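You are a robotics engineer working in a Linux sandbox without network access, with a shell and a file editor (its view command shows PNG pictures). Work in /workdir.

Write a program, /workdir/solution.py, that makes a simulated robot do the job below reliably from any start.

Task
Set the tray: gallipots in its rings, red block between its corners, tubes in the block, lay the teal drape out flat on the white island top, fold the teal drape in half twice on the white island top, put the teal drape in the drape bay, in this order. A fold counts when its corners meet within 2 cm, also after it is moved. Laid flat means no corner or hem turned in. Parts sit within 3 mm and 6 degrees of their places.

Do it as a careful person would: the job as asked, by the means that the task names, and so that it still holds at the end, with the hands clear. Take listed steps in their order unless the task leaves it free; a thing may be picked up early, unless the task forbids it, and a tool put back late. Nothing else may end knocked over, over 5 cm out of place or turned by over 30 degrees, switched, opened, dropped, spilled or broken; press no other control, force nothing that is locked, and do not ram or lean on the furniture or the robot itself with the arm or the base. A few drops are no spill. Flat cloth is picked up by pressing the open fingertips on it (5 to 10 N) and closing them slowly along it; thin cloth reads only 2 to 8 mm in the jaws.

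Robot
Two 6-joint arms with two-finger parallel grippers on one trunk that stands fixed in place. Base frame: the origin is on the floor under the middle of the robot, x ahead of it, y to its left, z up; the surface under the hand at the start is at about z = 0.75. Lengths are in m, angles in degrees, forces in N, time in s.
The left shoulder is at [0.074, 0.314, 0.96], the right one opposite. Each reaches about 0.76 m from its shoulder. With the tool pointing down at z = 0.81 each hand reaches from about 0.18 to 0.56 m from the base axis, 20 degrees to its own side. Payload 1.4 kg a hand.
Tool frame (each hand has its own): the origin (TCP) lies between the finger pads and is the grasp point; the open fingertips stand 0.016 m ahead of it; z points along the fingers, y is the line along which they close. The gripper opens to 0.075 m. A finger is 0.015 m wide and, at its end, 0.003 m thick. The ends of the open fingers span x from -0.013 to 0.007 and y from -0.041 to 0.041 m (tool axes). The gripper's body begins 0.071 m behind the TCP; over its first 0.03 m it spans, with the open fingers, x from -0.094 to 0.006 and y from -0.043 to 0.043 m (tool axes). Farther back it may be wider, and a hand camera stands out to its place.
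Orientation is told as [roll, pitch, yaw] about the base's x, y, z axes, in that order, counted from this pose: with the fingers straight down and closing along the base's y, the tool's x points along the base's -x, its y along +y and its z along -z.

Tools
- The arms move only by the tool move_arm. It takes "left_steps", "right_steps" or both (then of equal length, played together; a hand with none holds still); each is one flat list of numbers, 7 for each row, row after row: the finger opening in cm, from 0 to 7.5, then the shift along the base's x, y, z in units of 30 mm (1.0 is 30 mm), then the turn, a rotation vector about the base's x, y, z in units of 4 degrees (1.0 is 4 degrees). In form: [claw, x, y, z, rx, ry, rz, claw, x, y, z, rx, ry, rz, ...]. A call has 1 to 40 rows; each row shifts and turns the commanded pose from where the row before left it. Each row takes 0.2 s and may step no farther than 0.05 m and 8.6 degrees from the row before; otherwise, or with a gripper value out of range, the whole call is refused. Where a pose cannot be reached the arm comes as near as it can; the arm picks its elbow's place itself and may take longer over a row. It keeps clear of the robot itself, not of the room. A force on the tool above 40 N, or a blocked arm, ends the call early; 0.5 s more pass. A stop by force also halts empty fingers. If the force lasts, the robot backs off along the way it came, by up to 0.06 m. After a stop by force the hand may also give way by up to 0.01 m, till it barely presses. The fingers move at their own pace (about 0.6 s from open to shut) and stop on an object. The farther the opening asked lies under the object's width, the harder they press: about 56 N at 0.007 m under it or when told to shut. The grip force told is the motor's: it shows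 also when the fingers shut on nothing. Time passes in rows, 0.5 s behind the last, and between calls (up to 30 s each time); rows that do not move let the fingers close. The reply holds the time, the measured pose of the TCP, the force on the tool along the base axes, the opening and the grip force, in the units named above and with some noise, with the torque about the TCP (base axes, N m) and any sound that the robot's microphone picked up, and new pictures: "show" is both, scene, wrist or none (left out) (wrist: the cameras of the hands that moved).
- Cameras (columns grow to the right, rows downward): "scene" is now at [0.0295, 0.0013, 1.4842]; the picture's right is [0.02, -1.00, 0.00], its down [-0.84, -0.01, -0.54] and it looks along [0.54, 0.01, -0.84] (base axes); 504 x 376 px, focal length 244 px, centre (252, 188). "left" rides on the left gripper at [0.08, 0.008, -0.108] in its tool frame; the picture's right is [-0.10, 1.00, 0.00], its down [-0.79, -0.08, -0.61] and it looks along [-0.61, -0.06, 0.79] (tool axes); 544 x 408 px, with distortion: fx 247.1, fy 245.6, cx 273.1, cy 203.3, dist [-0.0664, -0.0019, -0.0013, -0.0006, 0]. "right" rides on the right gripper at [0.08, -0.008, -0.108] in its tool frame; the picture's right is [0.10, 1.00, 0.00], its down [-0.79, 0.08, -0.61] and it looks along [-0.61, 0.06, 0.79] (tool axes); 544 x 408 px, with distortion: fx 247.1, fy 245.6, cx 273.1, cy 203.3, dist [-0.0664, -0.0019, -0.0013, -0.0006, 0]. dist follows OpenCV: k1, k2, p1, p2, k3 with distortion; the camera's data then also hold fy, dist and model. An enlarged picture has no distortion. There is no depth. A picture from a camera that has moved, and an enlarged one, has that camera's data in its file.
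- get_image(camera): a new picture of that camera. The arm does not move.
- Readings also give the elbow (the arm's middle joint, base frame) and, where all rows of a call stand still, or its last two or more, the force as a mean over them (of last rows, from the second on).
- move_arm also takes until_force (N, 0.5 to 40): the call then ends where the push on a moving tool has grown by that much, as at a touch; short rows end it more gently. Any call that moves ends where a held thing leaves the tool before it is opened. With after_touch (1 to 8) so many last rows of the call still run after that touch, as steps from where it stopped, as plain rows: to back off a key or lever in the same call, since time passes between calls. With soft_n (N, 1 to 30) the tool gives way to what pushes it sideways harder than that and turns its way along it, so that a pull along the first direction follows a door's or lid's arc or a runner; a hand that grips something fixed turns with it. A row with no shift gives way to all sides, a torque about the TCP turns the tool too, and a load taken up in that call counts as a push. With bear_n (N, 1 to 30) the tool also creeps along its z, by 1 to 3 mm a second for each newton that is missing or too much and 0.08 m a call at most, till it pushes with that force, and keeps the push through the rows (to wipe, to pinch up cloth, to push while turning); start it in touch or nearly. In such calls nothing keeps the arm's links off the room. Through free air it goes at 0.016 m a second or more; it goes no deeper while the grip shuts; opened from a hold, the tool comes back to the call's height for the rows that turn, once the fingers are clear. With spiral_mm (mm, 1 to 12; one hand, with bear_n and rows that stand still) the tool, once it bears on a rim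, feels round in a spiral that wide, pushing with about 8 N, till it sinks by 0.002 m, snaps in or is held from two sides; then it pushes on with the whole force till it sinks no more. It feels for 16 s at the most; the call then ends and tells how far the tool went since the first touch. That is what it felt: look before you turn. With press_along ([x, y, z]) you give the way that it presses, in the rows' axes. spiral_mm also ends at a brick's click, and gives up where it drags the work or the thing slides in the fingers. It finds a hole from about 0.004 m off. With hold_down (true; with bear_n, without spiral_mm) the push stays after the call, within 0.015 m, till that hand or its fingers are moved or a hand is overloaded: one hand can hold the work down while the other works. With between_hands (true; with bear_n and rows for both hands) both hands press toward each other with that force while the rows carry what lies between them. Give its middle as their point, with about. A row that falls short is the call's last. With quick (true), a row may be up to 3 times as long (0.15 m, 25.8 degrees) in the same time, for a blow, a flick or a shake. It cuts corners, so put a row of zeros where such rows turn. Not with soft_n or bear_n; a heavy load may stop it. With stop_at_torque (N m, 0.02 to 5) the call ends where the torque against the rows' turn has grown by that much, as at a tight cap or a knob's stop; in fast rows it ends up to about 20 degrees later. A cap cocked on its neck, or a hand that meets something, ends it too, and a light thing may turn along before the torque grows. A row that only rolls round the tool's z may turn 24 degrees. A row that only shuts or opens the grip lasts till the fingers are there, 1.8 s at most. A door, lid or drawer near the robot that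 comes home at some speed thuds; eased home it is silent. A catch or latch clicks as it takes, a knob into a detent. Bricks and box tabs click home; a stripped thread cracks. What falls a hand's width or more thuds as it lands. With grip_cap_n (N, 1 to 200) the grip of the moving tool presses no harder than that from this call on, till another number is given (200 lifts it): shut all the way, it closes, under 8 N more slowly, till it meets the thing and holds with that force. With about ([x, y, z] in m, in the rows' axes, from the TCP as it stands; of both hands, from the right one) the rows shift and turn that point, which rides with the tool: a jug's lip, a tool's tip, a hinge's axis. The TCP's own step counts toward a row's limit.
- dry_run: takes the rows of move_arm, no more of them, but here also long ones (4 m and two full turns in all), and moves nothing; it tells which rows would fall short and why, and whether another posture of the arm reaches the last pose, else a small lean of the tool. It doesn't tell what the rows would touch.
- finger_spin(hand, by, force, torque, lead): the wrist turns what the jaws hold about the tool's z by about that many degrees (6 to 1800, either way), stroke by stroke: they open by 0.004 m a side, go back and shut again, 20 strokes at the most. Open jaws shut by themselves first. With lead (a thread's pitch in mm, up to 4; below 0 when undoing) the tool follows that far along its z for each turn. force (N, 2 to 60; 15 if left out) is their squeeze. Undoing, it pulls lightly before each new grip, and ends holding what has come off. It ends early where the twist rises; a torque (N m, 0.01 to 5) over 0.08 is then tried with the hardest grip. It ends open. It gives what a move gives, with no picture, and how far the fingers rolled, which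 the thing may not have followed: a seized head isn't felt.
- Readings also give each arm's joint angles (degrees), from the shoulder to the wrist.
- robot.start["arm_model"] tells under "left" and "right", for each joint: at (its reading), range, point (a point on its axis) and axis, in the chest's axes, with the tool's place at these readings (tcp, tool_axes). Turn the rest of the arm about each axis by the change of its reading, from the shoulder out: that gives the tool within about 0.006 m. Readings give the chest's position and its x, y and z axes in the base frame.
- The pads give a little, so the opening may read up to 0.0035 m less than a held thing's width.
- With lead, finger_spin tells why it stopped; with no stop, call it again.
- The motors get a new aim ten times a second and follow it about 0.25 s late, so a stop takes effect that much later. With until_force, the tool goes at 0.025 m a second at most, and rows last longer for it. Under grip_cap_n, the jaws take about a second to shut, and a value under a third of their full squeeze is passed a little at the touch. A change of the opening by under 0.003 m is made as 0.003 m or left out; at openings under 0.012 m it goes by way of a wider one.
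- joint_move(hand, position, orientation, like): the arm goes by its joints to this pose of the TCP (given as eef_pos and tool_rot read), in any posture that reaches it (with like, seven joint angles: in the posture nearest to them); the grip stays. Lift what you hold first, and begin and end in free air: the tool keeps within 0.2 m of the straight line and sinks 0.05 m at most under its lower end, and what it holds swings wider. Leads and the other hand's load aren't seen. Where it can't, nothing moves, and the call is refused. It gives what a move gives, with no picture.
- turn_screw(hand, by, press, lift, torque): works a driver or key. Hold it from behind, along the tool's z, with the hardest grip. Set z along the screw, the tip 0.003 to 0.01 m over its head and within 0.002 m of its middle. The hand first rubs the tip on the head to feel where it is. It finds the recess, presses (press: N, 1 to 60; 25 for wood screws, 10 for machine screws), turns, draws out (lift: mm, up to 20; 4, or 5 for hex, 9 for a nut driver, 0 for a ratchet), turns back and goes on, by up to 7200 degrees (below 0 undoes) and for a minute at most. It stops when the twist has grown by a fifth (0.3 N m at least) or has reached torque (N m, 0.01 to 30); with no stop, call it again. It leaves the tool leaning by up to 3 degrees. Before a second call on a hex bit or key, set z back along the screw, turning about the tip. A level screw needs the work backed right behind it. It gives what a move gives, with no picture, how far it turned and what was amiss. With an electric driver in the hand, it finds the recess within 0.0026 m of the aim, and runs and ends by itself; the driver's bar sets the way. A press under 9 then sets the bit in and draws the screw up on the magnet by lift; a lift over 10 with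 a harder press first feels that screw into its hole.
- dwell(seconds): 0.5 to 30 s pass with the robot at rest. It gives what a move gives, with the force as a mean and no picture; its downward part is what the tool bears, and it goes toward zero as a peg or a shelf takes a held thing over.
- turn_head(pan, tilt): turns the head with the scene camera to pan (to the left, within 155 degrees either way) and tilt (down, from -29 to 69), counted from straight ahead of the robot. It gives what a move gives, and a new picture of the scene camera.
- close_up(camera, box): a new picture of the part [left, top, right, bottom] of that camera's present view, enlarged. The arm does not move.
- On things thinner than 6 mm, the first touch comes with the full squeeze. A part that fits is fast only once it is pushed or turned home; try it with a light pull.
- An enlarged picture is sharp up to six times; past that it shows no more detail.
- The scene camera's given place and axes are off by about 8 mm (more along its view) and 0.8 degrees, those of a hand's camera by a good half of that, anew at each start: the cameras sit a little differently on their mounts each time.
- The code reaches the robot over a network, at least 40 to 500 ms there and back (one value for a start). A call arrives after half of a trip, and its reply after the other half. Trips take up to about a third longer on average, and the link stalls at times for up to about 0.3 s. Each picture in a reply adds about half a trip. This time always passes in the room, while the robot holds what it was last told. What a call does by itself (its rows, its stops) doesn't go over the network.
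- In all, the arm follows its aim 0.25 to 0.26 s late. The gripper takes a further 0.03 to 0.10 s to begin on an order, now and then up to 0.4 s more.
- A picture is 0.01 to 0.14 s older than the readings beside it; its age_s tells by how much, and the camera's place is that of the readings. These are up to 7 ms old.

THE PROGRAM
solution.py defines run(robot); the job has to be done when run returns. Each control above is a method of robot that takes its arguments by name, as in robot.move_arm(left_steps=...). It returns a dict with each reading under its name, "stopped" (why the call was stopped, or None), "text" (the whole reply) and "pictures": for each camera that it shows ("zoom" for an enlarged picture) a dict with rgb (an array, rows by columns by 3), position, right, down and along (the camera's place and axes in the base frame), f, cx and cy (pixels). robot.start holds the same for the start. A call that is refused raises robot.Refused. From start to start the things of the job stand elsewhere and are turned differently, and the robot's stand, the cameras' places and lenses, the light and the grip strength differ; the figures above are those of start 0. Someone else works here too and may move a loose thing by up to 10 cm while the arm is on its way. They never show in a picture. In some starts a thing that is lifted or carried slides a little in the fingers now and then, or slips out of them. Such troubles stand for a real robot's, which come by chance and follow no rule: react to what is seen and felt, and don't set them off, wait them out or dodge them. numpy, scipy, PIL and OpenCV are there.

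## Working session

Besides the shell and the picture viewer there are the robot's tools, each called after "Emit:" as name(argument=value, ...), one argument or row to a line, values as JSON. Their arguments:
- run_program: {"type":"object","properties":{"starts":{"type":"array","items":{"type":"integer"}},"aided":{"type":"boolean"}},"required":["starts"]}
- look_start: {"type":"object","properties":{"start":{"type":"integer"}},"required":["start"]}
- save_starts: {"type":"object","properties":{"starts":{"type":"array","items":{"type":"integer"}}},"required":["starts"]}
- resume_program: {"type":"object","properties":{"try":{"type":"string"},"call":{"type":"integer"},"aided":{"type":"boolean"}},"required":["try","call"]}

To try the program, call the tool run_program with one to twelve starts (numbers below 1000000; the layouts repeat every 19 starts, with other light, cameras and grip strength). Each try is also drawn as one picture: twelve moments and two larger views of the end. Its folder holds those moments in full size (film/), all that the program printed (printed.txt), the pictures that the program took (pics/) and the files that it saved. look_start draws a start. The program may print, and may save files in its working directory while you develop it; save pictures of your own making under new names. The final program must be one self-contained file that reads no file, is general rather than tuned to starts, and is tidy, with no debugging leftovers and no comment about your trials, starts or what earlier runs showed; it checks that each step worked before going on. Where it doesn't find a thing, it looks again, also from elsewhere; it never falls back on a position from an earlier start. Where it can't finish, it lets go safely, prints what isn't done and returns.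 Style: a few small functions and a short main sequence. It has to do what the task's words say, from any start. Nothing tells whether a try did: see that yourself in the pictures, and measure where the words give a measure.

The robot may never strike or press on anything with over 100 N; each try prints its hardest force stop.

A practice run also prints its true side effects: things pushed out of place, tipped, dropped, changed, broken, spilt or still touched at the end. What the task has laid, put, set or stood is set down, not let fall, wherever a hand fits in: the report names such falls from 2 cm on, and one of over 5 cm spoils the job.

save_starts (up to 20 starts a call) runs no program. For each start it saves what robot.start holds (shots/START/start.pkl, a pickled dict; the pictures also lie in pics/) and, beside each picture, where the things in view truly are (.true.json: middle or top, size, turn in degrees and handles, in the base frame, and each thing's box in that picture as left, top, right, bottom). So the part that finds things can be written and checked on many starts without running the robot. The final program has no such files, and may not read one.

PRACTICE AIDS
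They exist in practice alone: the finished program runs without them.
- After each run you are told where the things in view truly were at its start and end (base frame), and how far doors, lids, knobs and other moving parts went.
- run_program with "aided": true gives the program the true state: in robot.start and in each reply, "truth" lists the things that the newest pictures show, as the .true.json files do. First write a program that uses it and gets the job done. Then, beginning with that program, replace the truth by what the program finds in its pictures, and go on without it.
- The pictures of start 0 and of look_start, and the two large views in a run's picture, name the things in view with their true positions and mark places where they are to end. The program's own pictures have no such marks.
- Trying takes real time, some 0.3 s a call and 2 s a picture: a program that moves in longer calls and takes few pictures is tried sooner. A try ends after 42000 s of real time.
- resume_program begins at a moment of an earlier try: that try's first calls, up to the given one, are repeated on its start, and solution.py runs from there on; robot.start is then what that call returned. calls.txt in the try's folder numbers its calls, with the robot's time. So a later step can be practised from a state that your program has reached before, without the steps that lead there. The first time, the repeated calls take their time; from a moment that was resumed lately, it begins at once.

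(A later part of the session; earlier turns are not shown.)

```bash
cd /workdir && cat dev/p1_base.py && cat dev/p6_main.py && cat f.sh b.sh r.sh
```

```text
"""Sets the transfer tray, then spreads the teal drape, folds it twice and lays it in its bay."""
import cv2
import numpy as np
from scipy.optimize import least_squares
from scipy.spatial.transform import Rotation

TOP = 0.75                     # height of the island top
FLOOR = TOP + 0.004            # height of the tray's floor
UP = np.array([0.0, 0.0, 1.0])
FINGERS_DOWN = np.diag([-1.0, 1.0, -1.0])
OPEN = 0.075


class Failed(Exception):
    """A step did not work, and trying again has not helped."""


class Slipped(Failed):
    """A thing has left its place or the fingers; the step can begin again."""


# ---------------------------------------------------------------- geometry

def turn(vector):
    return cv2.Rodrigues(np.asarray(vector, float))[0]


def turn_between(a, b):
    return Rotation.from_matrix(b[:3, :3] @ a[:3, :3].T).as_rotvec()


def frame(origin, axes=np.eye(3)):
    pose = np.eye(4)
    pose[:3, :3], pose[:3, 3] = axes, origin
    return pose


def shifted(pose, shift, spin=(0, 0, 0)):
    """The pose moved, and turned about its own origin, in base axes."""
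    return frame(pose[:3, 3] + shift, turn(spin) @ pose[:3, :3])


def gap(a, b):
    return np.r_[b[:3, 3] - a[:3, 3], turn_between(a, b)]


def placed(pose, points):
    return np.asarray(points, float) @ pose[:3, :3].T + pose[:3, 3]


def level(xy, z):
    return np.array([xy[0], xy[1], z])


def unit(vector):
    return vector / np.linalg.norm(vector, axis=-1, keepdims=True)


def heading(vector):
    return np.degrees(np.arctan2(vector[1], vector[0]))


def toward(yaw):
    return np.array([np.cos(np.radians(yaw)), np.sin(np.radians(yaw)), 0.0])


def wrapped(angle, period=360):
    return (angle + period / 2) % period - period / 2


def hand_pose(point, yaw, lean=0.0):
    """Tool pose with a level closing line, the fingers leaning towards yaw."""
    return frame(point, turn(UP * np.radians(yaw)) @ turn([0, -np.radians(lean), 0]) @ FINGERS_DOWN)


class View:
    """A picture with its camera: `told` is the camera's pose as read, `pose` the corrected one."""

    def __init__(self, picture, correct, cast):
        axes = np.stack([picture["right"], picture["down"], picture["along"]], axis=1)
        self.told = frame(picture["position"], Rotation.from_matrix(axes).as_matrix())
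        self.correct = correct
        self.refresh()
        self.lens = np.array([[picture["f"], 0, picture["cx"] - 0.5],
                              [0, picture.get("fy", picture["f"]), picture["cy"] - 0.5], [0, 0, 1]])
        self.dist = np.array(picture.get("dist", np.zeros(5)), float)
        self.rgb = (picture["rgb"] / cast).astype(np.float32)
        self.size = np.array(self.rgb.shape[1::-1])

    def refresh(self):
        self.pose = self.correct(self.told)

    @property
    def origin(self):
        return self.pose[:3, 3]

    def project(self, points):
        local = placed(np.linalg.inv(self.pose), points)
        flat = local[..., :2] / np.maximum(local[..., 2:], 1e-3)
        x, y = np.moveaxis(np.clip(flat, -1.6, 1.6), -1, 0)
        k1, k2, p1, p2, k3 = self.dist
        r2 = x * x + y * y
        k = 1 + r2 * (k1 + r2 * (k2 + r2 * k3))
        bent = [x * k + 2 * p1 * x * y + p2 * (r2 + 2 * x * x), y * k + 2 * p2 * x * y + p1 * (r2 + 2 * y * y)]
        return np.stack(bent, axis=-1) * self.lens.diagonal()[:2] + self.lens[:2, 2]

    def local_rays(self, pixels):
        pixels = np.asarray(pixels, float).reshape(-1, 1, 2)
        if not len(pixels):
            return np.zeros((0, 3))
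        flat = cv2.undistortPointsIter(pixels, self.lens, self.dist, None, None, (3, 20, 1e-6))[:, 0]
        return np.c_[flat, np.ones(len(flat))]

    def rays(self, pixels):
        return self.local_rays(pixels) @ self.pose[:3, :3].T

    def on_level(self, pixels, z):
        return meet_level(self.origin, self.rays(pixels), z)

    def shows(self, pixels, margin=3):
        return np.all((pixels > margin) & (pixels < self.size - 1 - margin), axis=-1)

    def sample(self, image, points):
        return sample(image, self.project(points))


def meet_level(origin, rays, z):
    return origin + rays * ((z - origin[2]) / np.minimum(rays[:, 2], -1e-6))[:, None]


def sample(image, pixels):
    """Image values at fractional pixels, which come as rows by columns by 2."""
    pixels = pixels.astype(np.float32)
    return cv2.remap(image, pixels[..., 0], pixels[..., 1], cv2.INTER_LINEAR, borderMode=cv2.BORDER_REPLICATE)


def colour_cast(rgb):
    """A camera's colour cast, judged from the lighter ones of the pixels that are nearly grey."""
    some = rgb[::4, ::4].reshape(-1, 3).astype(float)
    some = some[(some.max(1) < 250) & (some.min(1) > 0.55 * some.max(1)) & (some.min(1) > 50)]
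    if len(some) < 200:
        return np.ones(3)
    some = some[some[:, 0] >= np.median(some[:, 0])]
    return np.median(some / some.mean(1, keepdims=True), axis=0)


# ---------------------------------------------------------------- arms

JOINTS = [0, 1, 3, 4, 5, 6]                                    # the third reading is no joint
FRICTION = np.radians([0.2, 0.55, 0.45, 0.45, 0.4, 0.35])      # how far a moving joint trails its aim
STIFFNESS = np.array([80.0, 80, 80, 20, 10, 10])               # N m / rad
SAG = 0.00015                                                  # m / N by which the arm bends unread
ELBOW_BENT = np.radians(27)
STAND = np.array([0.176, 0.44, 0.858])                          # the arms keep out of this box round the robot
HAND_BALLS = np.array([[0.08, 0, -0.108, 0.026], [0.03, 0, -0.14, 0.015],          # camera and its rod
                       [-0.044, 0.018, -0.112, 0.046], [-0.044, -0.018, -0.112, 0.046],
                       [-0.01, 0.042, -0.09, 0.018], [-0.01, -0.042, -0.09, 0.018], [-0.03, 0, -0.06, 0.035],
                       [-0.08, 0.03, -0.066, 0.018], [-0.08, 0, -0.066, 0.018], [-0.08, -0.03, -0.066, 0.018]])
LINK_RADII = (0.06, 0.045, 0.04, 0.04)
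NO_BALLS = np.zeros((0, 4))


class Arm:
    """Kinematics of one arm, with the errors of its joint readings and of its camera's mount."""

    def __init__(self, side, start):
        model, chest = start["arm_model"][side], np.array(start["chest position"])
        self.side = side
        self.zero = np.radians(model["at"])[JOINTS]
        self.limits = np.radians(model["range"])[JOINTS] + np.radians([4, -4])
        self.limits[2, 0] = ELBOW_BENT
        self.points = np.array(model["point"])[JOINTS] + chest
        self.axes = unit(np.array(model["axis"])[JOINTS])
        self.tool = frame(model["tcp"] + chest, Rotation.from_matrix(np.transpose(model["tool_axes"])).as_matrix())
        self.offsets, self.mount = np.zeros(6), np.zeros(6)
        self.lead = np.array([-FRICTION, FRICTION])   # aim minus angle, turning down and up
        self.way = np.zeros(6)
        self.obstacles = NO_BALLS
        self.read(start)
        self.aim, self.opening = self.angles, OPEN

    def read(self, reply):
        axes = Rotation.from_euler("xyz", reply[self.side + "_tool_rot"], degrees=True).as_matrix()
        told = frame(reply[self.side + "_eef_pos"], axes @ FINGERS_DOWN)
        self.angles = np.radians(reply[self.side + "_joint angles"])[JOINTS]
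        pose, jacobian = self.forward(self.angles)
        weight = np.array([1, 1, 1, 0.1, 0.1, 0.1])
        self.angles = self.angles + damped_solve(jacobian * weight[:, None], gap(pose, told) * weight, 0.05)
        self.told = told
        self.width = reply[self.side + "_width"]
        self.force = np.array(reply[self.side + "_contact_force"])

    def chain(self, angles):
        """The joints' points and axes, and the tool's pose, at these joint angles."""
        chain, points, axes = np.eye(4), [], []
        for point, axis, angle in zip(self.points, self.axes, angles - self.zero):
            points.append(placed(chain, point))
            axes.append(chain[:3, :3] @ axis)
            spin = turn(axis * angle)
            chain = chain @ frame(point - spin @ point, spin)
        return np.array(points), np.array(axes), chain @ self.tool

    def forward(self, angles):
        """Tool pose and Jacobian at these joint angles."""
        points, axes, pose = self.chain(angles)
        return pose, np.vstack([np.cross(axes, pose[:3, 3] - points).T, axes.T])

    def hull(self, angles):
        """Balls, as x, y, z and radius, that cover the hand and then the arm."""
        points, _, pose = self.chain(angles)
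        links = [np.c_[np.linspace(a, b, 7), np.full(7, radius)]
                 for a, b, radius in zip(points[1:], points[2:], LINK_RADII)]
        return np.vstack([np.c_[placed(pose, HAND_BALLS[:, :3]), HAND_BALLS[:, 3]], *links])

    def solve(self, pose, angles=None):
        """Joint readings that put the tool at this true pose, and whether they reach it."""
        if angles is None:
            swing = np.radians(self.bearing(pose[:3, 3])) * self.axes[0, 2]
            angles = np.r_[swing, np.radians([25, 95, 50, 90, 0])]
        weight, miss = np.array([1, 1, 1, 0.2, 0.2, 0.2]), 0
        for _ in range(30):
            now, jacobian = self.forward(angles + self.offsets)
            error = gap(now, pose) * weight
            if np.linalg.norm(error) < 5e-5 or abs(miss - np.linalg.norm(error)) < 0.01 * miss:
                break
            miss = np.linalg.norm(error)
            step = damped_solve(jacobian * weight[:, None], error, 0.01)
            angles = np.clip(angles + step * min(1, 0.4 / np.abs(step).max()), *self.limits.T)
        return angles, np.linalg.norm(error) < 1e-3

    def strain(self, pose, other=NO_BALLS, force=0):
        """How awkward a pose is: infinite where it is out of reach or the hand has no room."""
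        angles, found = self.solve(pose)
        if not found or np.any(np.abs(angles[:, None] - self.limits) < 0.05) or self.room(angles, force) < 0:
            return np.inf
        crowding = max(0, 0.045 - ball_gap(self.hull(angles + self.offsets), other))
        return max(0, 50 - np.degrees(angles[2])) + 3000 * crowding

    def reaches(self, *poses):
        return all(self.strain(pose) < np.inf for pose in poses)

    def room(self, angles, force=0):
        """The hand's distance from the robot's stand, from the island and from what stands on it."""
        aim = angles + self.yielding(angles, -UP * force) if force else angles
        told, true = self.hull(aim)[:len(HAND_BALLS)], self.hull(angles + self.offsets)
        stand = (np.abs(told[:, :3]) - told[:, 3:] - STAND).max(1).min()
        return min(stand, (true[:, 2] - true[:, 3]).min() - TOP - 0.006, ball_gap(true, self.obstacles))

    def yielding(self, angles, push):
        """How far the joints' aims have to lie beyond their angles for the tool to push so."""
        return self.forward(angles)[1][:3].T @ push / STIFFNESS

    def bearing(self, point):
        return heading(point - self.points[0])

    def true_tool(self, angles, told, offsets):
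        return self.forward(angles + offsets)[0] @ np.linalg.inv(self.forward(angles)[0]) @ told

    @property
    def pose(self):
        return self.true_tool(self.angles, self.told, self.offsets)

    @property
    def point(self):
        return self.pose[:3, 3]

    def correct_by(self, shift):
        """Takes it that the tool truly lies shifted by so much from where it was thought to be."""
        self.offsets = self.offsets + damped_solve(self.forward(self.angles)[1], np.r_[shift, 0, 0, 0], 0.02)

    def camera_correction(self):
        """A function from the camera's told pose to its true one, for the present posture."""
        angles, told = self.angles, self.told

        def correct(camera, errors=None):
            errors = np.r_[self.offsets, self.mount] if errors is None else errors
            on_tool = shifted(np.linalg.inv(told) @ camera, errors[6:9], errors[9:])
            return self.true_tool(angles, told, errors[:6]) @ on_tool
        return correct

    def aims(self, poses, push):
        """Joint aims that follow the poses, leading friction and pushing with the given force."""
        angles, aims = self.angles, []
        for pose in poses:
            before, angles = angles, self.solve(pose, angles)[0]
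            if np.linalg.norm(self.forward(angles + self.offsets)[0][:3, 3] - pose[:3, 3]) > 0.01:
                raise Failed(f"a place is out of the {self.side} arm's reach")
            self.way = np.clip(self.way + (angles - before) / np.radians(0.06), -1, 1)
            lead = (self.lead[0] * (1 - self.way) + self.lead[1] * (1 + self.way)) / 2
            aims.append(angles + lead + self.yielding(angles, push))
        self.goal = angles
        return aims

    def learn_lead(self):
        self.aim = self.angles + np.clip(self.aim - self.angles, -0.035, 0.035)
        short = np.clip(self.goal - self.angles, -0.01, 0.01) * 0.6
        self.lead += np.outer([1, 0], short * (self.way < -0.5)) + np.outer([0, 1], short * (self.way > 0.5))
        self.lead = np.clip(self.lead, np.array([-3 * FRICTION, -FRICTION]), np.array([FRICTION, 3 * FRICTION]))

    def row(self, aim, opening):
        step = gap(self.forward(self.aim)[0], self.forward(aim)[0])
        self.aim = aim
        return [opening * 100, *(step[:3] / 0.03), *(np.degrees(step[3:]) / 4)]


def ball_gap(some, others):
    gaps = np.linalg.norm(some[:, None, :3] - others[:, :3], axis=2) - some[:, 3:] - others[:, 3]
    return gaps.min(initial=1.0)


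def damped_solve(matrix, wanted, damping):
    return matrix.T @ np.linalg.solve(matrix @ matrix.T + damping ** 2 * np.eye(len(wanted)), wanted)


def steps_needed(a, b, shift, degrees):
    step = gap(a, b)
    return max(1, int(np.ceil(max(np.linalg.norm(step[:3]) / shift, np.degrees(np.linalg.norm(step[3:])) / degrees))))


class Rig:
    """The robot: moves its arms along true poses and takes pictures with corrected cameras."""

    def __init__(self, robot):
        self.robot = robot
        self.left, self.right = self.arms = [Arm(side, robot.start) for side in ("left", "right")]
        self.head_errors = np.zeros(6)
        self.casts = {camera: colour_cast(picture["rgb"]) for camera, picture in robot.start["pictures"].items()}
        self.scene = self.view(robot.start["pictures"]["scene"])
        self.eyes = {arm: (self.view(robot.start["pictures"][arm.side], arm), arm.pose) for arm in self.arms}

    def other(self, arm):
        return self.right if arm is self.left else self.left

    def hull_beside(self, arm):
        other = self.other(arm)
        return other.hull(other.angles + other.offsets)

    def view(self, picture, arm=None):
        if arm:
            return View(picture, arm.camera_correction(), self.casts[arm.side])
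        return View(picture, self.correct_head, self.casts["scene"])

    def correct_head(self, camera, errors=None):
        errors = self.head_errors if errors is None else errors
        return camera @ frame(errors[:3], turn(errors[3:]))

    def call(self, tool, **arguments):
        reply = getattr(self.robot, tool)(**arguments)
        for arm in self.arms:
            if arm.side + "_eef_pos" in reply:
                arm.read(reply)
        return reply

    def look(self, arm=None):
        """A whole picture from this arm's camera, or from the head's."""
        camera = arm.side if arm else "scene"
        view = self.view(self.call("get_image", camera=camera)["pictures"][camera], arm)
        if not arm:
            self.scene = view
        return view

    def zoom(self, points, arm=None):
        """A picture from this arm's camera, or from the head's, enlarged to hold these points."""
        whole = self.scene
        if arm:
            whole, hand = self.eyes[arm]
            points = placed(hand @ np.linalg.inv(arm.pose), points)
        pixels, size = whole.project(points), whole.size
        half = size / 2 * np.clip((np.ptp(pixels, axis=0) / size).max(), 1 / 6, 1)
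        middle = np.clip((pixels.min(0) + pixels.max(0)) / 2, half, size - half)
        box = [int(round(edge)) for edge in (*(middle - half), *(middle + half))]
        return self.view(self.call("close_up", camera=arm.side if arm else "scene", box=box)["pictures"]["zoom"], arm)

    def play(self, aims, openings=None, **options):
        """Sends the arms through joint aims; returns why they were stopped, or None."""
        if self.clearance(aims) < 0.008:
            raise Failed("the arms would get in each other's way")
        rows, longest = {arm: [] for arm in aims}, (0.14, 24) if options.get("quick") else (0.047, 8)
        for index in range(len(next(iter(aims.values())))):
            ends = {arm: (arm.aim, aims[arm][index]) for arm in aims}
            parts = max(steps_needed(arm.forward(a)[0], arm.forward(b)[0], *longest) for arm, (a, b) in ends.items())
            for arm, (a, b) in ends.items():
                opening = openings[arm][index] if openings else arm.opening
                rows[arm] += [arm.row(a + (b - a) * (part + 1) / parts, opening) for part in range(parts)]
                arm.opening = opening
        for first in range(0, len(next(iter(rows.values()))), 40):
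            steps = {arm.side + "_steps": np.ravel(rows[arm][first:first + 40]).tolist() for arm in aims}
            reply = self.call("move_arm", **steps, **options)
            halted = [arm for arm in aims if reply["stopped"] or f"{arm.side} hand out of reach" in reply["text"]]
            for arm in halted:
                arm.aim, arm.way = arm.angles, np.zeros(6)
            if halted:
                return reply["stopped"] or "out of reach"
        return None

    def clearance(self, aims):
        """How near the arms come to each other on their way through these joint aims."""
        count = len(next(iter(aims.values())))
        hulls = [[arm.hull(angles + arm.offsets) for angles in aims.get(arm, [arm.angles] * count)] for arm in self.arms]
        return min(map(ball_gap, *hulls))

    def move(self, paths, speed=0.18, push=(0, 0, 0), learn=True, **options):
        """Takes each arm in straight lines through its poses, all in step."""
        last, poses = {arm: arm.pose for arm in paths}, {arm: [] for arm in paths}
        for index in range(len(next(iter(paths.values())))):
            count = max(steps_needed(last[arm], paths[arm][index], speed * 0.2, 7.5) for arm in paths)
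            for arm in paths:
                step = gap(last[arm], paths[arm][index])
                poses[arm] += [shifted(last[arm], step[:3] * part, step[3:] * part)
                               for part in np.arange(1, count + 1) / count]
                last[arm] = paths[arm][index]
        stopped = self.play({arm: arm.aims(poses[arm], np.array(push)) for arm in paths}, **options)
        if learn and not stopped and not np.any(push):
            for arm in paths:
                arm.learn_lead()
        return stopped

    def travel(self, goals, **options):
        """Swings each arm through the free air to its pose, round its own base and evenly in height."""
        if not all(arm.solve(pose)[1] for arm, pose in goals.items()):
            raise Failed("a place is out of reach")
        ends = {arm: (arm.angles, arm.solve(pose)[0]) for arm, pose in goals.items()}
        count = max(max(steps_needed(arm.pose, goals[arm], 0.033, 5.5), int(np.abs(b - a).max() / 0.11))
                    for arm, (a, b) in ends.items())
        paths = {arm: [arm.forward(angles + arm.offsets)[0] for angles in np.linspace(a, b, count + 1)[1:]]
                 for arm, (a, b) in ends.items()}
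        for arm, path in paths.items():
            for pose, z in zip(path, np.linspace(arm.point[2], path[-1][2, 3], count + 1)[1:]):
                pose[2, 3] = z
        return self.move(paths, speed=0.23, **options)

    def settle(self, poses, within=0.001, tries=4):
        """Repeats a move until friction leaves the tools no farther off than that."""
        for _ in range(tries):
            off = {arm: [pose] for arm, pose in poses.items() if np.linalg.norm(pose[:3, 3] - arm.point) > within}
            if not off or self.move(off):
                break

    def press(self, arm, pose, force):
        """Presses on a surface that is expected at this pose; returns how much lower it was felt."""
        self.move({arm: [shifted(pose, UP * 0.012)]}, speed=0.1)
        stages = [(0.009, 0), (0.006, 0), (0.003, 0), (0, 0), (0, 1 / 3), (0, 2 / 3), (0, 1)]
        self.play({arm: [arm.aims([shifted(pose, UP * z)], -UP * force * part)[0] for z, part in stages]})
        lower = pose[2, 3] - arm.point[2] - force * SAG
        arm.correct_by(UP * lower)
        return lower

    def feel_top(self, arm, pose, force):
        """Presses till the surface is felt where it is expected."""
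        for _ in range(3):
            if abs(self.press(arm, pose, force)) < 0.004:
                return

    def grip(self, arms, opening, steps=1, **options):
        openings = {arm: np.linspace(arm.opening, opening, steps + 1)[1:] for arm in arms}
        return self.play({arm: [arm.aim] * steps for arm in arms}, openings, **options)



# ---------------------------------------------------------------- the job

def set_down(rig):
    holding = [arm for arm in rig.arms if arm.opening == 0 and arm.width > EMPTY]
    if holding:
        rig.move({arm: [shifted(arm.pose, UP * min(0, TOP + 0.028 - arm.point[2]))] for arm in holding}, 0.06, until_force=15)
        rig.grip(holding, min(OPEN, holding[0].width + 0.04), 2)


def clear_hands(rig):
    """Sets down whatever the hands hold, and takes them clear."""
    for step in (lambda: set_down(rig), lambda: withdraw(rig, rig.right), lambda: withdraw(rig, rig.left)):
        try:
            step()
        except (Failed, rig.robot.Refused):
            for arm in rig.arms:
                arm.aim = arm.angles


JOB = [("set the tray", set_tray), ("lay the drape out flat", lay_flat), ("fold the drape in half", fold_once),
       ("turn it for the second fold", turn_strip), ("fold it in half again", fold_again), ("put the drape in its bay", stow)]


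def attempt(rig, tray, step):
    """Takes a step, and begins it anew with clear hands if something gets away."""
    for _ in range(2):
        try:
            return step(rig, tray)
        except Slipped:
            log('NOTE key RETRY', sys.exc_info()[1])
            clear_hands(rig)
    return step(rig, tray)


def run(robot):
    rig, to_do = Rig(robot), list(JOB)
    try:
        tray = get_bearings(rig)
        while to_do:
            attempt(rig, tray, to_do[0][1])
            log(stage(rig, tray, to_do[0][1].__name__))
            del to_do[0]
    except (Failed, robot.Refused) as trouble:
        log(failed())
        clear_hands(rig)
        print(f"Stopped because {trouble}. Not done: {', '.join(name for name, _ in to_do)}.")
#!/bin/bash
# final build: parts without the development hooks
cd /workdir; python3 - <<'PY'
import re,glob
s=''.join(open(f).read() for f in sorted(glob.glob('dev/p[0-9]_*.py')))
s=re.sub(r'^ *log\(.*\n','',s,flags=re.M)
s=re.sub(r"\bV\('\w+', ((?:[^()]|\([^()]*\))*)\)",r'\1',s)
s=re.sub(r'\n{4,}','\n\n\n',s)
open('solution.py','w').write(s)
PY
python3 -m py_compile solution.py && python3 tmp/undef.py solution.py x; wc solution.py
#!/bin/bash
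# development build: parts + debug hooks + experiment
cd /workdir; cat dev/p[0-9]_*.py dev/dbg.py "$@" > solution.py; python3 -m py_compile solution.py && python3 tmp/undef.py solution.py && date
#!/bin/bash
# resume build: r.sh 065_2:fold1,065_0:46 files...
cd /workdir; python3 - "$1" <<'PY'
import sys,base64,pickle,re,glob,numpy as np
L=[]
for item in sys.argv[1].split(','):
    r,d=item.split(':'); r=r.replace('_','_start')
    if d.isdigit():
        v=pickle.load(open(f'runs/{r}/view_{int(d):03d}.pkl','rb')); casts={}
        for f in sorted(glob.glob(f'runs/{r}/view_*.pkl')):
            w=pickle.load(open(f,'rb')); casts[w['side'] or 'scene']=w['cast']
            if len(casts)==3: break
        o=v['state'][0]['obstacles']; x=o[72,:3]-o[0,:3]; x/=np.linalg.norm(x); T=np.eye(4); T[:3,:3]=np.c_[x,np.cross([0,0,1],x),[0,0,1]]; T[:3,3]=o[0,:3]-T[:3,:3]@[-0.057,0.13,0.010]
        st=dict(arms=v['state'],head=v['head'],casts=casts,n=int(d),tray=T)
    else: st=pickle.load(open(f'runs/{r}/{d}.pkl','rb'))
    st['name']=d; st['run']=r
    m=re.search(rf"^{st['n']} ([0-9.]+)",open(f'runs/{r}/calls.txt').read(),re.M); st['time']=float(m.group(1)) if m else 0
    L.append(base64.b64encode(pickle.dumps(st))); print(r,d,'call',st['n'],st['time'])
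open('tmp/state.py','w').write(f'STATE={L!r}\n')
PY
shift; ./b.sh tmp/state.py "$@"
```

```bash
cd /workdir && sed -n 272,300p dev/p5_drape.py && cat dev/p4_drape_sight.py && cat dev/d0.py && cat dev/e45.py dev/e47.py && cat tmp/kk.sh
```

```text
def slide_cloth(rig, arm, point, shift):
    """Presses the fingertips on the cloth and slides it along."""
    hold = touch_cloth(rig, arm, point, 5)
    end, way = hold.tip + shift, unit(shift)
    for lead in (0, 1, 1):
        short = (end - hold.tip) @ way
        if short > 0.002:
            carry(rig, {hold: [end + way * short * lead]}, speed=0.04, push=5 * (0.5 * way - UP))
    lift_fingers(rig, [hold])


# ---------------------------------------------------------------- spreading, folding and stowing the drape

def within_reach(rig):
    """The ends of the drape's near hem, after they have been pushed clear of the robot."""
    for _ in range(3):
        left, right = near_hem(survey_drape(rig))
        across = unit(left - right)
        ends = [(rig.left, left, -across), (rig.right, right, across)]
        close = [(arm, end, along) for arm, end, along in ends if end[0] < 0.258]
        for arm, end, along in close:
            slide_cloth(rig, arm, end + np.cross(across, UP) * 0.05 + along * 0.05, toward(0) * (0.28 - end[0]))
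            rest(rig, [arm])
        if not close:
            return left, right
    raise Failed("the drape's hem lies too near the robot")


def spread(rig, tray):


# ---------------------------------------------------------------- seeing the drape

CLOTH = TOP + 0.002                # height of the drape's hems
DRAPE = np.array([0.412, 0.353])    # its length and width
STRIP = np.array([0.362, 0.199])    # the same once it is folded and turned


def teal_mask(view):
    """The drape's pixels, with those that its sheen makes pale."""
    red, green, blue = colours(view)
    hue, strength = (blue < 1.12 * green) & (blue > red), (green - red - 4) / (green + red + 1)
    _, labels = cv2.connectedComponents((hue & (strength > 0.075)).astype(np.uint8))
    sure = np.bincount(labels[hue & (strength > 0.22)], minlength=labels.max() + 1)
    return (sure > np.maximum(20, 0.02 * np.bincount(labels.ravel())))[labels] & (labels > 0)


def teal_outline(view, z=CLOTH):
    """Points along the drape's outline, where it shows against something light."""
    mask = teal_mask(view)
    if mask.sum() < 100:
        return np.zeros((0, 3))
    pixels = outline(view, mask, view.rgb[..., 0])
    lightest = cv2.dilate(colours(view)[0], np.ones((17, 17)))[tuple(np.round(pixels).astype(int).T[::-1])]
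    return view.on_level(pixels[lightest > 1.3 * np.median(view.rgb[..., 0][mask]) + 15], z)


def flat_points(points):
    return np.asarray(points, np.float32)[:, :2].copy()


def picture_drape(rig):
    """An enlarged picture of the drape from the head, and the drape's outline in it."""
    for view in head_views(rig):
        patches = [view.on_level(pixels_of(blob), CLOTH) for blob in blobs(teal_mask(view), 300)]
        patch = next((patch for patch in patches if np.linalg.norm(patch.mean(0)[:2]) < 0.85), None)
        if patch is not None and view.shows(view.project(patch)).all():
            hull = cv2.convexHull(flat_points(patch))
            close = rig.zoom(np.vstack([patch + [0.03, 0.03, 0], patch - [0.03, 0.03, 0]]))
            points = teal_outline(close)
            points = points[[cv2.pointPolygonTest(hull, point, True) > -0.015 for point in flat_points(points)]]
            if len(points) > 100:
                return close, points
    raise Failed("the drape was not found")


def survey_drape(rig):
    return picture_drape(rig)[1]


def near_hem(points):
    """The left and right ends of the widest side that faces the robot and is about straight."""
    hull = cv2.approxPolyDP(cv2.convexHull(flat_points(points)), 0.005, True)[:, 0]
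    hull = np.c_[hull, np.full(len(hull), CLOTH)]
    sides = [(a, b) for a in hull for b in hull
             if a[1] > b[1] and ((a - hull) @ np.cross(unit(a - b), UP)).max() < 0.022]
    return max(sides, key=lambda side: side[0][1] - side[1][1])


def four_corners(points):
    """The corners of an outline: near left, near right, far right and far left."""
    yaw = wrapped(cv2.minAreaRect(flat_points(points))[2], 90)
    return np.array([points[(points @ toward(yaw + angle)).argmax()] for angle in (135, 225, 315, 45)])


def side_lengths(corners):
    return np.linalg.norm(corners - np.roll(corners, -1, axis=0), axis=1)


def sight_corner(points, guess, along, inward, doubt):
    """The corner of an outline, near the guess, from which its sides run these two ways; or None."""
    near = points[np.linalg.norm((points - guess)[:, :2], axis=1) < doubt + 0.015]
    if not len(near):
        return None
    tip = corner = near[(near @ (along + inward)).argmin()]
    for way, across in ((along, inward), (inward, along)):
        run, aside = (points - tip) @ way, (points - tip) @ across
        aside = aside[(np.abs(run - 0.02) < 0.011) & (np.abs(aside + 0.4 * run) < run)]
        if len(aside) < 3:
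            return None
        corner = corner + across * np.median(aside)
    return corner if apart(corner, guess) < doubt else None


def sight_hem(points, guess, inward):
    """The point of an outline that lies straight in or out from the guess; or None."""
    depth, aside = (points - guess) @ inward, (points - guess) @ np.cross(UP, inward)
    depth = depth[(np.abs(aside) < 0.025) & (np.abs(depth) < 0.03)]
    return guess + inward * np.median(depth) if len(depth) >= 6 else None


def has_size(points, sides, play):
    """Whether an outline is a rectangle with these sides, ahead and across, so that nothing is turned in or out."""
    corners = four_corners(points)
    polygon = flat_points(corners)
    astray = np.percentile([abs(cv2.pointPolygonTest(polygon, point, True)) for point in flat_points(points)], 99)
    log('NOTE size', ((side_lengths(corners) - np.tile(sides[::-1], 2)) * 1000).round(), round(astray * 1000))
    return max(*np.abs(side_lengths(corners) - np.tile(sides[::-1], 2)), astray) < play


def blunt_corners(points):
    """Tells for each corner whether its tip is turned in."""
    corners = four_corners(points)
    return [np.ptp(points[(points - corner) @ way < 0.006] @ np.cross(UP, way)) > 0.0185
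            for corner, way in zip(corners, unit(corners.mean(0) - corners))]


def turned_hem(view, corners):
    """Points where the upper half of the folded drape has an edge well short of the far side."""
    back = unit([1, 1, -1, -1] @ corners)
    grid = np.linspace(corners[3], corners[2], 300)[12:-12] + np.arange(0.025, 0.095, 0.001)[:, None, None] * back
    shade = cv2.blur(np.log(view.sample(colours(view)[1], grid) + 10), (7, 1))
    edges = np.abs(shade[3:] - shade[:-3]) > 0.1
    return grid[3:][edges & (edges.any(0).sum() > 20)]
FREE=[None]; BOX=[None]; P={}
def V(name,default): return P.get(name,default)
NAMES={GALLIPOT:'steel gallipot',BLOCK:'red tube block',TUBE:'flushing tube'}
def check(part,tray,pose):
    if not TRUTH: return
    O=level(np.array(TRUTH['transfer tray'][0]['centre'])+[-0.1277,-0.0012,0],FLOOR); c=placed(np.linalg.inv(tray)@pose,UP*part.size[2]/2)
    if part is TUBE: O=np.array(TRUTH['red tube block'][0]['centre'])-UP*0.014-CORNERS
    t=min(TRUTH[NAMES[part]],key=lambda t:np.linalg.norm(t['centre']-O-c))
    log('NOTE    true-est',((t['centre']-O-c)*1000).round(1),'tilt',t['tilt'])
def failed():
    import traceback; e=sys.exc_info()[1]; log('NOTE FAILED',repr(e),[(fr.name,fr.lineno) for fr in traceback.extract_tb(e.__traceback__)])
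def guarded(f):
    def run(robot):
        try: f(robot)
        except Exception: failed()
    return run
def mm(v): return (np.asarray(v)*1000).round().astype(int).tolist()
FOUR=((0,3),(1,3),(2,3)); TWO=((0,3),(1,2))
def pairs(rig,name,ps=TWO):
    if not TRUTH: return
    c=corners(rig); log('NOTE',name,[mm(c[a]-c[b]) for a,b in ps],'max',int(1000*max(np.linalg.norm(c[a]-c[b]) for a,b in (ps if len(ps)==2 else [(i,j) for i in range(4) for j in range(i)]))))
def note_free(hold,corner,free):
    if not TRUTH: return
    c=np.array(TRUTH['teal drape'][0]['own_corners']); true=c[np.linalg.norm(c-free[hold],axis=1).argmin()]
    log('NOTE free',hold.arm.side,None if corner is None else (mm((corner-free[hold])[:2]),mm((corner-true)[:2])))
def note_release(rig,ends):
    if TRUTH: corners(rig)
    f=FREE[0]; FREE[0]=None
    if BOX[0] is not None: log('PEEKM', rig.zoom(BOX[0]).n); log('PEEKR', rig.look(rig.right).n)
    log('NOTE release',[(mm(h.tip-(f[h] if f else 0)),'took',mm([h.taken,h.reach]),'z',h.arm.pose[:3,2].round(2).tolist(),'y',h.arm.pose[:3,1].round(2).tolist()) for h in ends])
def peek(rig,arm):
    if TRUTH: log('PEEKW',rig.zoom(placed(arm.pose,[[0,0.06,0.05],[0,-0.06,0.05],[0,0,-0.03]]),arm).n)
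def hang(rig):
    if TRUTH:
        c=corners(rig); m=c[:2].mean(0); log('NOTE key hang',mm(c[:2,2]-TOP),'C',mm(c[2]-level(c[1],TOP)),'D',mm(c[3]-level(c[0],TOP))); log('PEEKH',_N[0])
def stage(rig,tray,name):
    name='turned' if name=='turn_strip' else name
    ps=dict(lay_flat=((0,1),(3,2)),fold_once=TWO,turned=TWO,fold_again=FOUR,fold_strip=FOUR,stow=FOUR).get(name)
    if ps:
        if name=='stow': survey_drape(rig)
        if name!='lay_flat': log('PEEK',_N[0])
        pairs(None,name,ps)
    dump(rig,name,tray=tray)
def set_tubes(rig,tray):
    for arm in rig.arms: arm.obstacles = np.vstack([rim_balls(tray), *(part.balls(tray @ frame(place)) for part, place in PLACES)]) + [0, 0, 0, 0.003]
def resumed(robot):
    rig,st=restore(robot); return rig,st['tray'],st['name']
def chain(rig,tray,*steps):
    for f in steps: f(rig,tray); stage(rig,tray,f.__name__)
LAYOUTS={0: [0.434, -0.245], 1: [0.413, -0.225], 2: [0.353, -0.274], 3: [0.429, -0.178], 4: [0.443, -0.259], 5: [0.461, -0.187], 6: [0.432, -0.176], 7: [0.428, -0.198], 8: [0.418, -0.247], 9: [0.462, -0.344], 10: [0.485, -0.261], 11: [0.469, -0.171], 12: [0.436, -0.18], 13: [0.36, -0.146], 14: [0.379, -0.332], 15: [0.414, -0.339], 16: [0.407, -0.274], 17: [0.376, -0.252], 18: [0.411, -0.253]}
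def layout(robot):
    c=np.array([t for t in robot.start['truth'] if t['name']=='teal drape'][0]['centre'][:2])
    return min(LAYOUTS,key=lambda k:np.linalg.norm(c-LAYOUTS[k]))
main=run; run=guarded(main)
JOB[0]=('x',set_tubes); P['play']=0.04
@guarded
def run(robot):
    log('NOTE key V',len(P)); main(robot)
P['play']=0.04
@guarded
def run(robot):
    rig,tray,name=resumed(robot); chain(rig,tray,*[fold_once,turn_strip,fold_again,stow][['lay_flat','fold_once','turned','fold_again'].index(name):3])
#!/bin/bash
/workdir/tmp/k.sh "$@" | sed -E 's/trace [rl] \([0-9 ]*\) \[[-0-9 ]*\];//g; s/obstacle [lr] [-0-9. ]*;//g; s/hang [^;]*;//g; s/;[tg] \[[^;]*//g; s/trace in ([^;]*) \([0-9 ]*\)/\1/g; s/traced //g; s/ lean [0-9]*//g; s/gather l/G/g; s/0\.00//g; s/_start/_/'
```

```bash
cd /workdir && cat dev/dbg.py && cat tmp/t15.py tmp/v6.py tmp/v3.py tmp/ed.py; ls tmp/p5_*; ls runs | tail -30
```

```text
# ---- development only
import builtins, pickle, time, sys
np.set_printoptions(precision=4,suppress=True,linewidth=200)
_LOG=open("log.txt","w")
def log(*a):
    if a[0] is not None: builtins.print(*a,file=_LOG,flush=True)
QUALITY=[]
def quality(spare): QUALITY[:] = np.round(spare).astype(int).tolist()
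TRUTH={}
_call=Rig.call
_N=[0]
_T=[time.process_time()]
def call(self,tool,**kw):
    cpu=time.process_time()-_T[0]
    r=_call(self,tool,**kw); _N[0]+=1; _T[0]=time.process_time()
    if r.get('truth'):
        names={t['name'] for t in r['truth']}
        for n in names: TRUTH[n]=[t for t in r['truth'] if t['name']==n]
    s=f"#{_N[0]} {tool} t={r.get('time')}"+(f" cpu={cpu:.1f}" if cpu>1 else '')
    for a in self.arms:
        if a.side+'_steps' in kw:
            e=''
            if hasattr(a,'goal'): e='err '+str(((a.forward(a.angles)[0]-a.forward(a.goal)[0])[:3,3]*1000).round(1))+str(np.degrees(a.angles-a.goal).round(1))
            s+=f" | {a.side[0]} n={len(kw[a.side+'_steps'])//7} at {a.point} {e} F{a.force} w={a.width} g={r[a.side+'_grasp_force']}"
    s+=' '+str({k:v for k,v in kw.items() if not k.endswith('_steps')} or '')
    extra=[l for l in r['text'].split('\n') if not l.startswith(('time','left_','right_','chest','head','left joints','right joints')) and 'times; it has' not in l]
    log(s,*extra)
    return r
Rig.call=call
_view=Rig.view
VIEWS=[]
def view(self,picture,arm=None):
    v=_view(self,picture,arm); v.n=_N[0]
    pickle.dump(dict(n=_N[0],picture={k:x for k,x in picture.items()},pose=v.pose,side=arm and arm.side,tool=arm.pose if arm else None,width=arm.width if arm else None,arms=[a.pose for a in self.arms],state=[{k:x for k,x in a.__dict__.items()} for a in self.arms],head=self.head_errors,cast=self.casts[arm.side if arm else 'scene'],truth=dict(TRUTH)),open(f'view_{_N[0]:03d}.pkl','wb'))
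    return v
Rig.view=view
def dump(rig,name,**extra):
    pickle.dump(dict(arms=[{k:v for k,v in a.__dict__.items()} for a in rig.arms],head=rig.head_errors,casts=rig.casts,eyes=[(rig.eyes[a][0].pose,rig.eyes[a][0].lens,rig.eyes[a][0].dist,rig.eyes[a][0].size,rig.eyes[a][1]) for a in rig.arms],n=_N[0],**extra),open(name+'.pkl','wb'))
    log('DUMP',name,'at call',_N[0])
def drape_truth(rig):
    t=TRUTH.get('teal drape')
    if t: log('DRAPE',{k:v for k,v in t[0].items() if k not in('name','corners')}); return np.array(t[0]['own_corners'])

def restore(robot):
    import base64
    sts=[pickle.loads(base64.b64decode(x)) for x in STATE]
    st=min(sts,key=lambda st:sum(np.abs(np.radians(robot.start[d['side']+'_joint angles'])[JOINTS]-d['angles']).sum() for d in st['arms'])+abs(st['time']-robot.start['time'])*(0.01 if st['time'] else 0))
    rig=Rig.__new__(Rig); rig.robot=robot; rig.arms=[]
    for d in st['arms']:
        a=Arm.__new__(Arm); a.obstacles=np.zeros((0,4)); a.__dict__.update(d); rig.arms.append(a)
    rig.left,rig.right=rig.arms; rig.head_errors=st['head']; _N[0]=st['n']
    rig.casts=st.get('casts') or {c:np.ones(3) for c in('scene','left','right')}
    rig.eyes={}
    for a,e in zip(rig.arms,st.get('eyes',[None,None])):
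        if e is None: rig.eyes[a]=(rig.look(a),a.pose); continue
        v=View.__new__(View); v.pose,v.lens,v.dist,v.size=e[:4]; rig.eyes[a]=(v,e[4])
    rig.look()
    return rig,st
def corners(rig=None):
    if not TRUTH: return np.zeros((4,3))
    if rig: rig.look()
    t=TRUTH['teal drape'][0]; c=np.array(t['own_corners'])
    log('DRAPE',(c[:,:3]*1000).round().astype(int).tolist(),{k:v for k,v in t.items() if k not in('name','corners','own_corners','box','centre','size')})
    return c
def snap(rig,pts=None):
    c=corners(rig) if pts is None else pts
    m=np.array(TRUTH['teal drape'][0]['centre']); pts=np.vstack([c,m])
    return rig.zoom(np.vstack([pts+[0.06,0.06,0],pts-[0.06,0.06,0]]))

_clear=Rig.clearance
def clearance(self,aims):
    c=_clear(self,aims)
    if c<0.03: log('NOTE key clearance',round(c,3))
    for a,L in aims.items():
        ob=min(ball_gap(a.hull(q+a.offsets),a.obstacles[a.obstacles[:,2]>TOP+0.015]) for q in L)
        if ob<0.004: log('NOTE key obstacle',a.side[0],round(ob,3),_N[0]+1)
    return c
Rig.clearance=clearance
def again(rig,hold,free):
    v=rig.look(hold.arm); log('PEEKF',v.n)
    c=sight_corner(teal_outline(v), free[hold], hold.along, -hold.inward, 0.03)
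    return None if c is None else mm((c-free[hold])[:2])
# B and C movement through the right hand's entry
exec(open('/workdir/tmp/dev.py').read())
import re
f=lambda v:','.join(str(int(round(x*1000))) for x in v)
for r in sys.argv[1:]:
  for d in sorted(glob.glob(f'/workdir/runs/{r}*')):
    L=open(d+'/log.txt').read().split('\n'); run=d.split('/')[-1]
    nxt=lambda i,s:min([k for k in range(i,len(L)) if s in L[k]] or [len(L)-1])
    g=nxt(0,'key gather'); t=nxt(0,'NOTE trace r')
    try: ns=[max(int(l.split()[0][1:]) for l in L[:g] if 'get_image' in l),int(L[t-1].split()[1])]+[int(L[nxt(t,k)].split()[1]) for k in('PEEKE','PEEKC','PEEKW')]
    except Exception: continue
    cs=[np.array(lv(run,n).d['truth']['teal drape'][0]['own_corners']) for n in ns]
    print(run.replace('start',''),L[nxt(t,'trace in')][14:].replace(' ',''),' | '.join(f(c[1]-c[2]) for c in cs),'  C:',' | '.join(f((c[2]-cs[0][2])[:2]) for c in cs[1:4]))
# v6.py cols scale regex runs: all pictures named by the markers
exec(open('/workdir/tmp/dev.py').read())
import re
ims=[]; cols,sc=int(sys.argv[1]),float(sys.argv[2])
for a in sys.argv[4:]:
  for d in sorted(glob.glob('/workdir/runs/'+(a.replace('_','_start') if '_' in a else a+'*'))):
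    run=d.split('/')[-1]; T=open(d+'/log.txt').read()
    for m in sys.argv[3].split(','):
      m,_,k=m.partition(':'); ns=re.findall(m+r' (\d+)',T)
      for n in (eval(f'ns[{k}:][:1]') if k else ns):
        im=cv2.resize(bgr(lv(run,int(n))),(int(520*sc),int(390*sc)),interpolation=cv2.INTER_AREA); cv2.putText(im,f'{run.replace("start","")}#{n}',(3,12),0,0.42,(0,0,255)); ims.append(im)
tile(ims,cols)
# v3.py side run_start...: head view, corner view (with sighting), entry, before shut, after
exec(open('/workdir/tmp/dev.py').read())
import re
ims=[]; side=sys.argv[1]
for a in sys.argv[2:]:
    run=a.replace('_','_start'); L=open(f'/workdir/runs/{run}/log.txt').read().split('\n')
    nxt=lambda i,s:min([k for k in range(i,len(L)) if s in L[k]] or [len(L)-1])
    t=nxt(0,'NOTE trace '+side); c=np.r_[eval(L[t][L[t].index('['):]),752]/1000
    ns=[int(L[t-1].split()[1]),int(L[nxt(t,'get_image')].split()[0][1:])]+[int(L[nxt(t,k)].split()[1]) for k in('PEEKC','PEEKW')]
    for k,n in enumerate(ns):
        v=lv(run,n); im=bgr(v)
        if k<2: dots(im,v.project(c),r=5)
        if k==1:
            s=sight_corner(teal_outline(v),c,toward(-98 if side=='l' else 82),toward(-8),0.05); print(a,None if s is None else ((s-c)*1000).round())
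        if k and s is not None: dots(im,v.project(s),(255,0,0),r=5)
        im=cv2.resize(im,None,fx=0.66,fy=0.66,interpolation=cv2.INTER_AREA); cv2.putText(im,f'{a}#{n}',(3,12),0,0.42,(0,0,255)); ims.append(im)
tile(ims,4)
import re
def load(n):
    global s,path
    import glob; path=glob.glob(f'/workdir/dev/{n}*.py')[0]; s=open(path).read()
def save(): open(path,'w').write(s)
def rep(a,b):
    global s
    assert s.count(a)==1,(s.count(a),a)
    s=s.replace(a,b); save()
def cut(name,new=''):
    global s
    m=re.search(rf'^def {name}\(.*?(?=^[^\s]|\Z)',s[:],re.S|re.M); s=s[:m.start()]+(new.strip('\n')+'\n\n\n' if new else '')+s[m.end():]; save()
tmp/p5_036.py
tmp/p5_065.py
tmp/p5_070.py
tmp/p5_075.py
tmp/p5_078.py
tmp/p5_081.py
tmp/p5_081b.py
tmp/p5_106.py
tmp/p5_112.py
tmp/p5_before_merge.py
tmp/p5_old.py
109_start76
110_start82
111_start92
112_start100
112_start101
112_start102
112_start103
112_start104
112_start105
112_start94
112_start95
112_start96
112_start97
112_start98
112_start99
113_start99
114_start92
115_start92
116_start100
116_start104
116_start106
116_start107
116_start108
116_start109
116_start110
116_start111
116_start112
116_start113
116_start82
116_start98
```

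```bash
cd /workdir && tail -22 runs/116_start82/log.txt | cut -c1-420; grep -n "def withdraw" -A22 dev/p2_calib.py dev/p3_parts.py; grep -n "def rest_pose" -A8 dev/p*.py
```

```text
PEEKF 170
#171 move_arm t=311.9 | r n=1 at [ 0.4167 -0.2697  0.7803] err [ 2.5 -0.5  1.1][-0.   0.7 -1.5  1.   0.  -0. ] F[-5.4  0.5  2.5] w=0.0025 g=50.8 
#172 move_arm t=313.9 | r n=7 at [ 0.414  -0.2681  0.7737] err [-0.2  1.2  6.4][ 0.1  0.1 -1.4  2.1 -0.2  0.5] F[-1.7 -0.1  7.5] w=0.0028 g=51.0 
#173 move_arm t=314.7 | r n=1 at [ 0.4085 -0.268   0.7736] err [-5.6  1.3 -5.8][ 0.   2.  -1.1  1.5 -0.2  0.6] F[ 4.3 -0.8 -1. ] w=0.0025 g=51.0 
#174 move_arm t=316.7 | r n=7 at [ 0.4117 -0.2717  0.7682] err [-2.5 -2.4  0.8][-0.2  0.3 -0.4  1.1  0.5 -0.2] F[ 2.  -0.7  3. ] w=0.0028 g=51.4 
#175 move_arm t=317.7 | r n=2 at [ 0.4084 -0.268   0.7799] err [-5.6  1.3 -4.2][ 0.   1.3 -0.4  1.2 -0.2  0.1] F[ 5.  -1.3 -2. ] w=0.0025 g=50.7 
NOTE free right ([0, -5], [1, -10])
#176 get_image t=None {'camera': 'right'} taken
NOTE free right ([-7, -4], [-6, -15])
PEEKF 176
#177 move_arm t=319.1 | l n=2 at [ 0.4114 -0.1095  0.7834] err [ 2.  -2.1  0.8][-0.  -0.4  0.8 -1.3 -0.1 -0. ] F[-7.9  6.7  0. ] w=0.0025 g=50.0 | r n=2 at [ 0.4112 -0.2762  0.7799] err [-2.2  0.5 -0.8][-0.1  0.7 -0.6  0.9 -0.3  0.2] F[ 3.5 -0.9 -0.3] w=0.0025 g=51.1 
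#178 get_image t=None {'camera': 'right'} taken
NOTE free right ([9, -3], [-3, -14])
NOTE key home [15, -4, 1]
#179 move_arm t=320.0 | l n=1 at [ 0.4265 -0.1144  0.7804] err [-0.1 -0.8 -2.1][ 0.1 -0.4  1.4 -1.2  0.2  0.2] F[-7.6  5.7  1.1] w=0.0025 g=50.7 | r n=1 at [ 0.4298 -0.2805  0.7845] err [ 3.2 -0.3  4.1][ 0.  -0.3 -0.8  0.5  0.  -0.2] F[-5.2  1.9  0.8] w=0.0025 g=51.6 
#180 move_arm t=320.8 | l n=1 at [ 0.4258 -0.1143  0.776 ] err [-0.7 -0.7 -6.5][ 0.1  0.2  1.  -1.2 -0.2 -0.2] F[ 4.8 -5.5  1.1] w=0.0025 g=51.1 | r n=1 at [ 0.4293 -0.2816  0.7819] err [ 2.9 -1.3  1.4][-0.2  0.1 -0.7  0.3  0.  -0.1] F[-0.4  0.3  1.5] w=0.0025 g=50.8 
#181 get_image t=None {'camera': 'right'} taken
NOTE free right ([11, -3], [-5, -19])
NOTE key home [8, -1, -1]
NOTE FAILED Failed("a place is out of the left arm's reach") [('run', 1905), ('attempt', 1893), ('fold_again', 1826), ('home_in', 1712), ('settle_tips', 1515), ('settle', 436), ('move', 412), ('aims', 287)]
#182 move_arm t=321.8 | l n=1 at [ 0.4259 -0.1156  0.7779] err [ 0.1 -1.3  1.9][ 0.1 -0.2 -0.  -0.1 -0.1  0. ] F[-4.9  5.2  0.5] w=0.0025 g=51.3 | r n=1 at [ 0.4286 -0.2819  0.7785] err [-0.8 -0.3  0.5][-0.1  0.1 -0.2  0.4 -0.   0. ] F[-2.5  1.   1.2] w=0.0025 g=51.1 {'until_force': 15}
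#183 move_arm t=323.0 | l n=2 at [ 0.425  -0.1138  0.7772] err [-0.8  0.5  1.2][-0.  -0.2  0.2  0.2 -0.1  0. ] F[-3.8  2.7 -0.6] w=0.0423 g=0.1 | r n=2 at [ 0.4285 -0.2823  0.7786] err [-0.8 -0.7  0.6][-0.1  0.1 -0.2  0.4 -0.   0.1] F[-1.9  0.   0.9] w=0.0426 g=0.1 
dev/p3_parts.py:421:def withdraw(rig, arm):
dev/p3_parts.py-422-    """Opens the fingers and takes the hand up and back to its resting place."""
dev/p3_parts.py-423-    if arm.opening == 0:
dev/p3_parts.py-424-        rig.grip([arm], min(OPEN, arm.width + 0.014))
dev/p3_parts.py-425-    rig.move({arm: [backed(arm.pose, max(0, TOP + 0.125 - arm.point[2]))]}, speed=0.12)
dev/p3_parts.py-426-    rig.travel({arm: rest_pose(arm)})
dev/p3_parts.py-427-
dev/p3_parts.py-428-
dev/p3_parts.py-429-def set_part(rig, tray, step):
dev/p3_parts.py-430-    part, place = PLACES[step]
dev/p3_parts.py-431-    arm = rig.left
dev/p3_parts.py-432-    for _ in range(6):
dev/p3_parts.py-433-        try:
dev/p3_parts.py-434-            pose = choose_part(rig, tray, step)
dev/p3_parts.py-435-            if part is TUBE:
dev/p3_parts.py-436-                rig.travel({rig.right: hand_pose(placed(tray, place) + UP * 0.16 - toward(50) * 0.19, 50, 17)})
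dev/p3_parts.py-437-            held = take(rig, arm, part, pose)
dev/p3_parts.py-438-            goal = upright(place, bring(rig, arm, part, held, tray, place))
dev/p3_parts.py-439-            seated = sits(rig, arm, part, put(rig, arm, part, held, tray, goal), goal)
dev/p3_parts.py-440-        except Slipped:
dev/p3_parts.py-441-            log('NOTE key SLIPPED', sys.exc_info()[1])
dev/p3_parts.py-442-            seated = False
dev/p3_parts.py-443-        for hand in rig.arms if part is TUBE else [arm]:
dev/p2_calib.py:198:def rest_pose(arm):
dev/p2_calib.py-199-    side = np.sign(arm.points[0, 1])
dev/p2_calib.py-200-    return hand_pose([0.17, side * 0.53, 0.94], side * 50)
dev/p2_calib.py-201-
dev/p2_calib.py-202-
dev/p2_calib.py-203-def viewing_pose(point, yaw, lean, distance):
dev/p2_calib.py-204-    """A hand pose from which the camera sees the point above the fingertips."""
dev/p2_calib.py-205-    pose = hand_pose(point, yaw, lean)
dev/p2_calib.py-206-    eye, sight = np.array([0.08, 0, -0.108]), unit(np.array([-0.22, 0, 0.97]))
```

```bash
cd /workdir && cat tmp/vm.py | head -20; python3 tmp/vm.py 4 0.8 116_82:170 116_82:176 116_82:178 116_82:181; grep -n "NOTE free\|key" runs/116_start82/log.txt | tail -22 | cut -c1-200
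```

```text
# vm.py cols scale run:n run:n ... (n may be 'z' for all scene zooms after call 24, 'last')
exec(open('/workdir/tmp/dev.py').read())
cols,sc=int(sys.argv[1]),float(sys.argv[2]); ims=[]
for a in sys.argv[3:]:
    run,ns=a.split(':'); run=glob.glob(f'/workdir/runs/{run.replace("_","_start")}')[0].split('/')[-1]
    for n in ns.split(','):
        V=views(run)
        if n=='z': L=[k for k in V if k>24 and lv(run,k).d['side'] is None and lv(run,k).lens[0,0]>300]
        elif n=='w': L=[k for k in V if k>24 and lv(run,k).d['side']]
        elif n[0]=='-': L=[V[int(n)]]
        else: L=[int(n)]
        for k in L:
            im=cv2.resize(bgr(lv(run,k)),None,fx=sc,fy=sc,interpolation=cv2.INTER_AREA); cv2.putText(im,f'{a.split(":")[0]}#{k}',(3,12),0,0.42,(0,0,255)); ims.append(im)
tile(ims,cols)
93:NOTE free left ([11, -4], [-7, -2])
96:NOTE free right ([5, 0], [-8, -4])
98:NOTE free left ([3, 2], [-4, -1])
101:NOTE free right ([1, 0], [-7, -4])
103:NOTE free left ([1, 0], [-3, -1])
160:NOTE key gather l 0.0028 lean 30 [12. 16.]
181:NOTE key traced r 0.0025
215:NOTE key traced l 0.0025
223:NOTE free right ([-3, 11], [-2, -5])
225:NOTE free left None
228:NOTE free right ([-1, -1], [-2, -7])
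230:NOTE free left ([-4, 2], [0, 183])
233:NOTE free right ([-1, 2], [-4, -5])
235:NOTE free left ([0, -1], [0, 182])
240:NOTE free left ([0, 0], [-2, 190])
242:NOTE free left ([2, 3], [0, 193])
249:NOTE free right ([0, -5], [1, -10])
251:NOTE free right ([-7, -4], [-6, -15])
255:NOTE free right ([9, -3], [-3, -14])
256:NOTE key home [15, -4, 1]
260:NOTE free right ([11, -3], [-5, -19])
261:NOTE key home [8, -1, -1]
```

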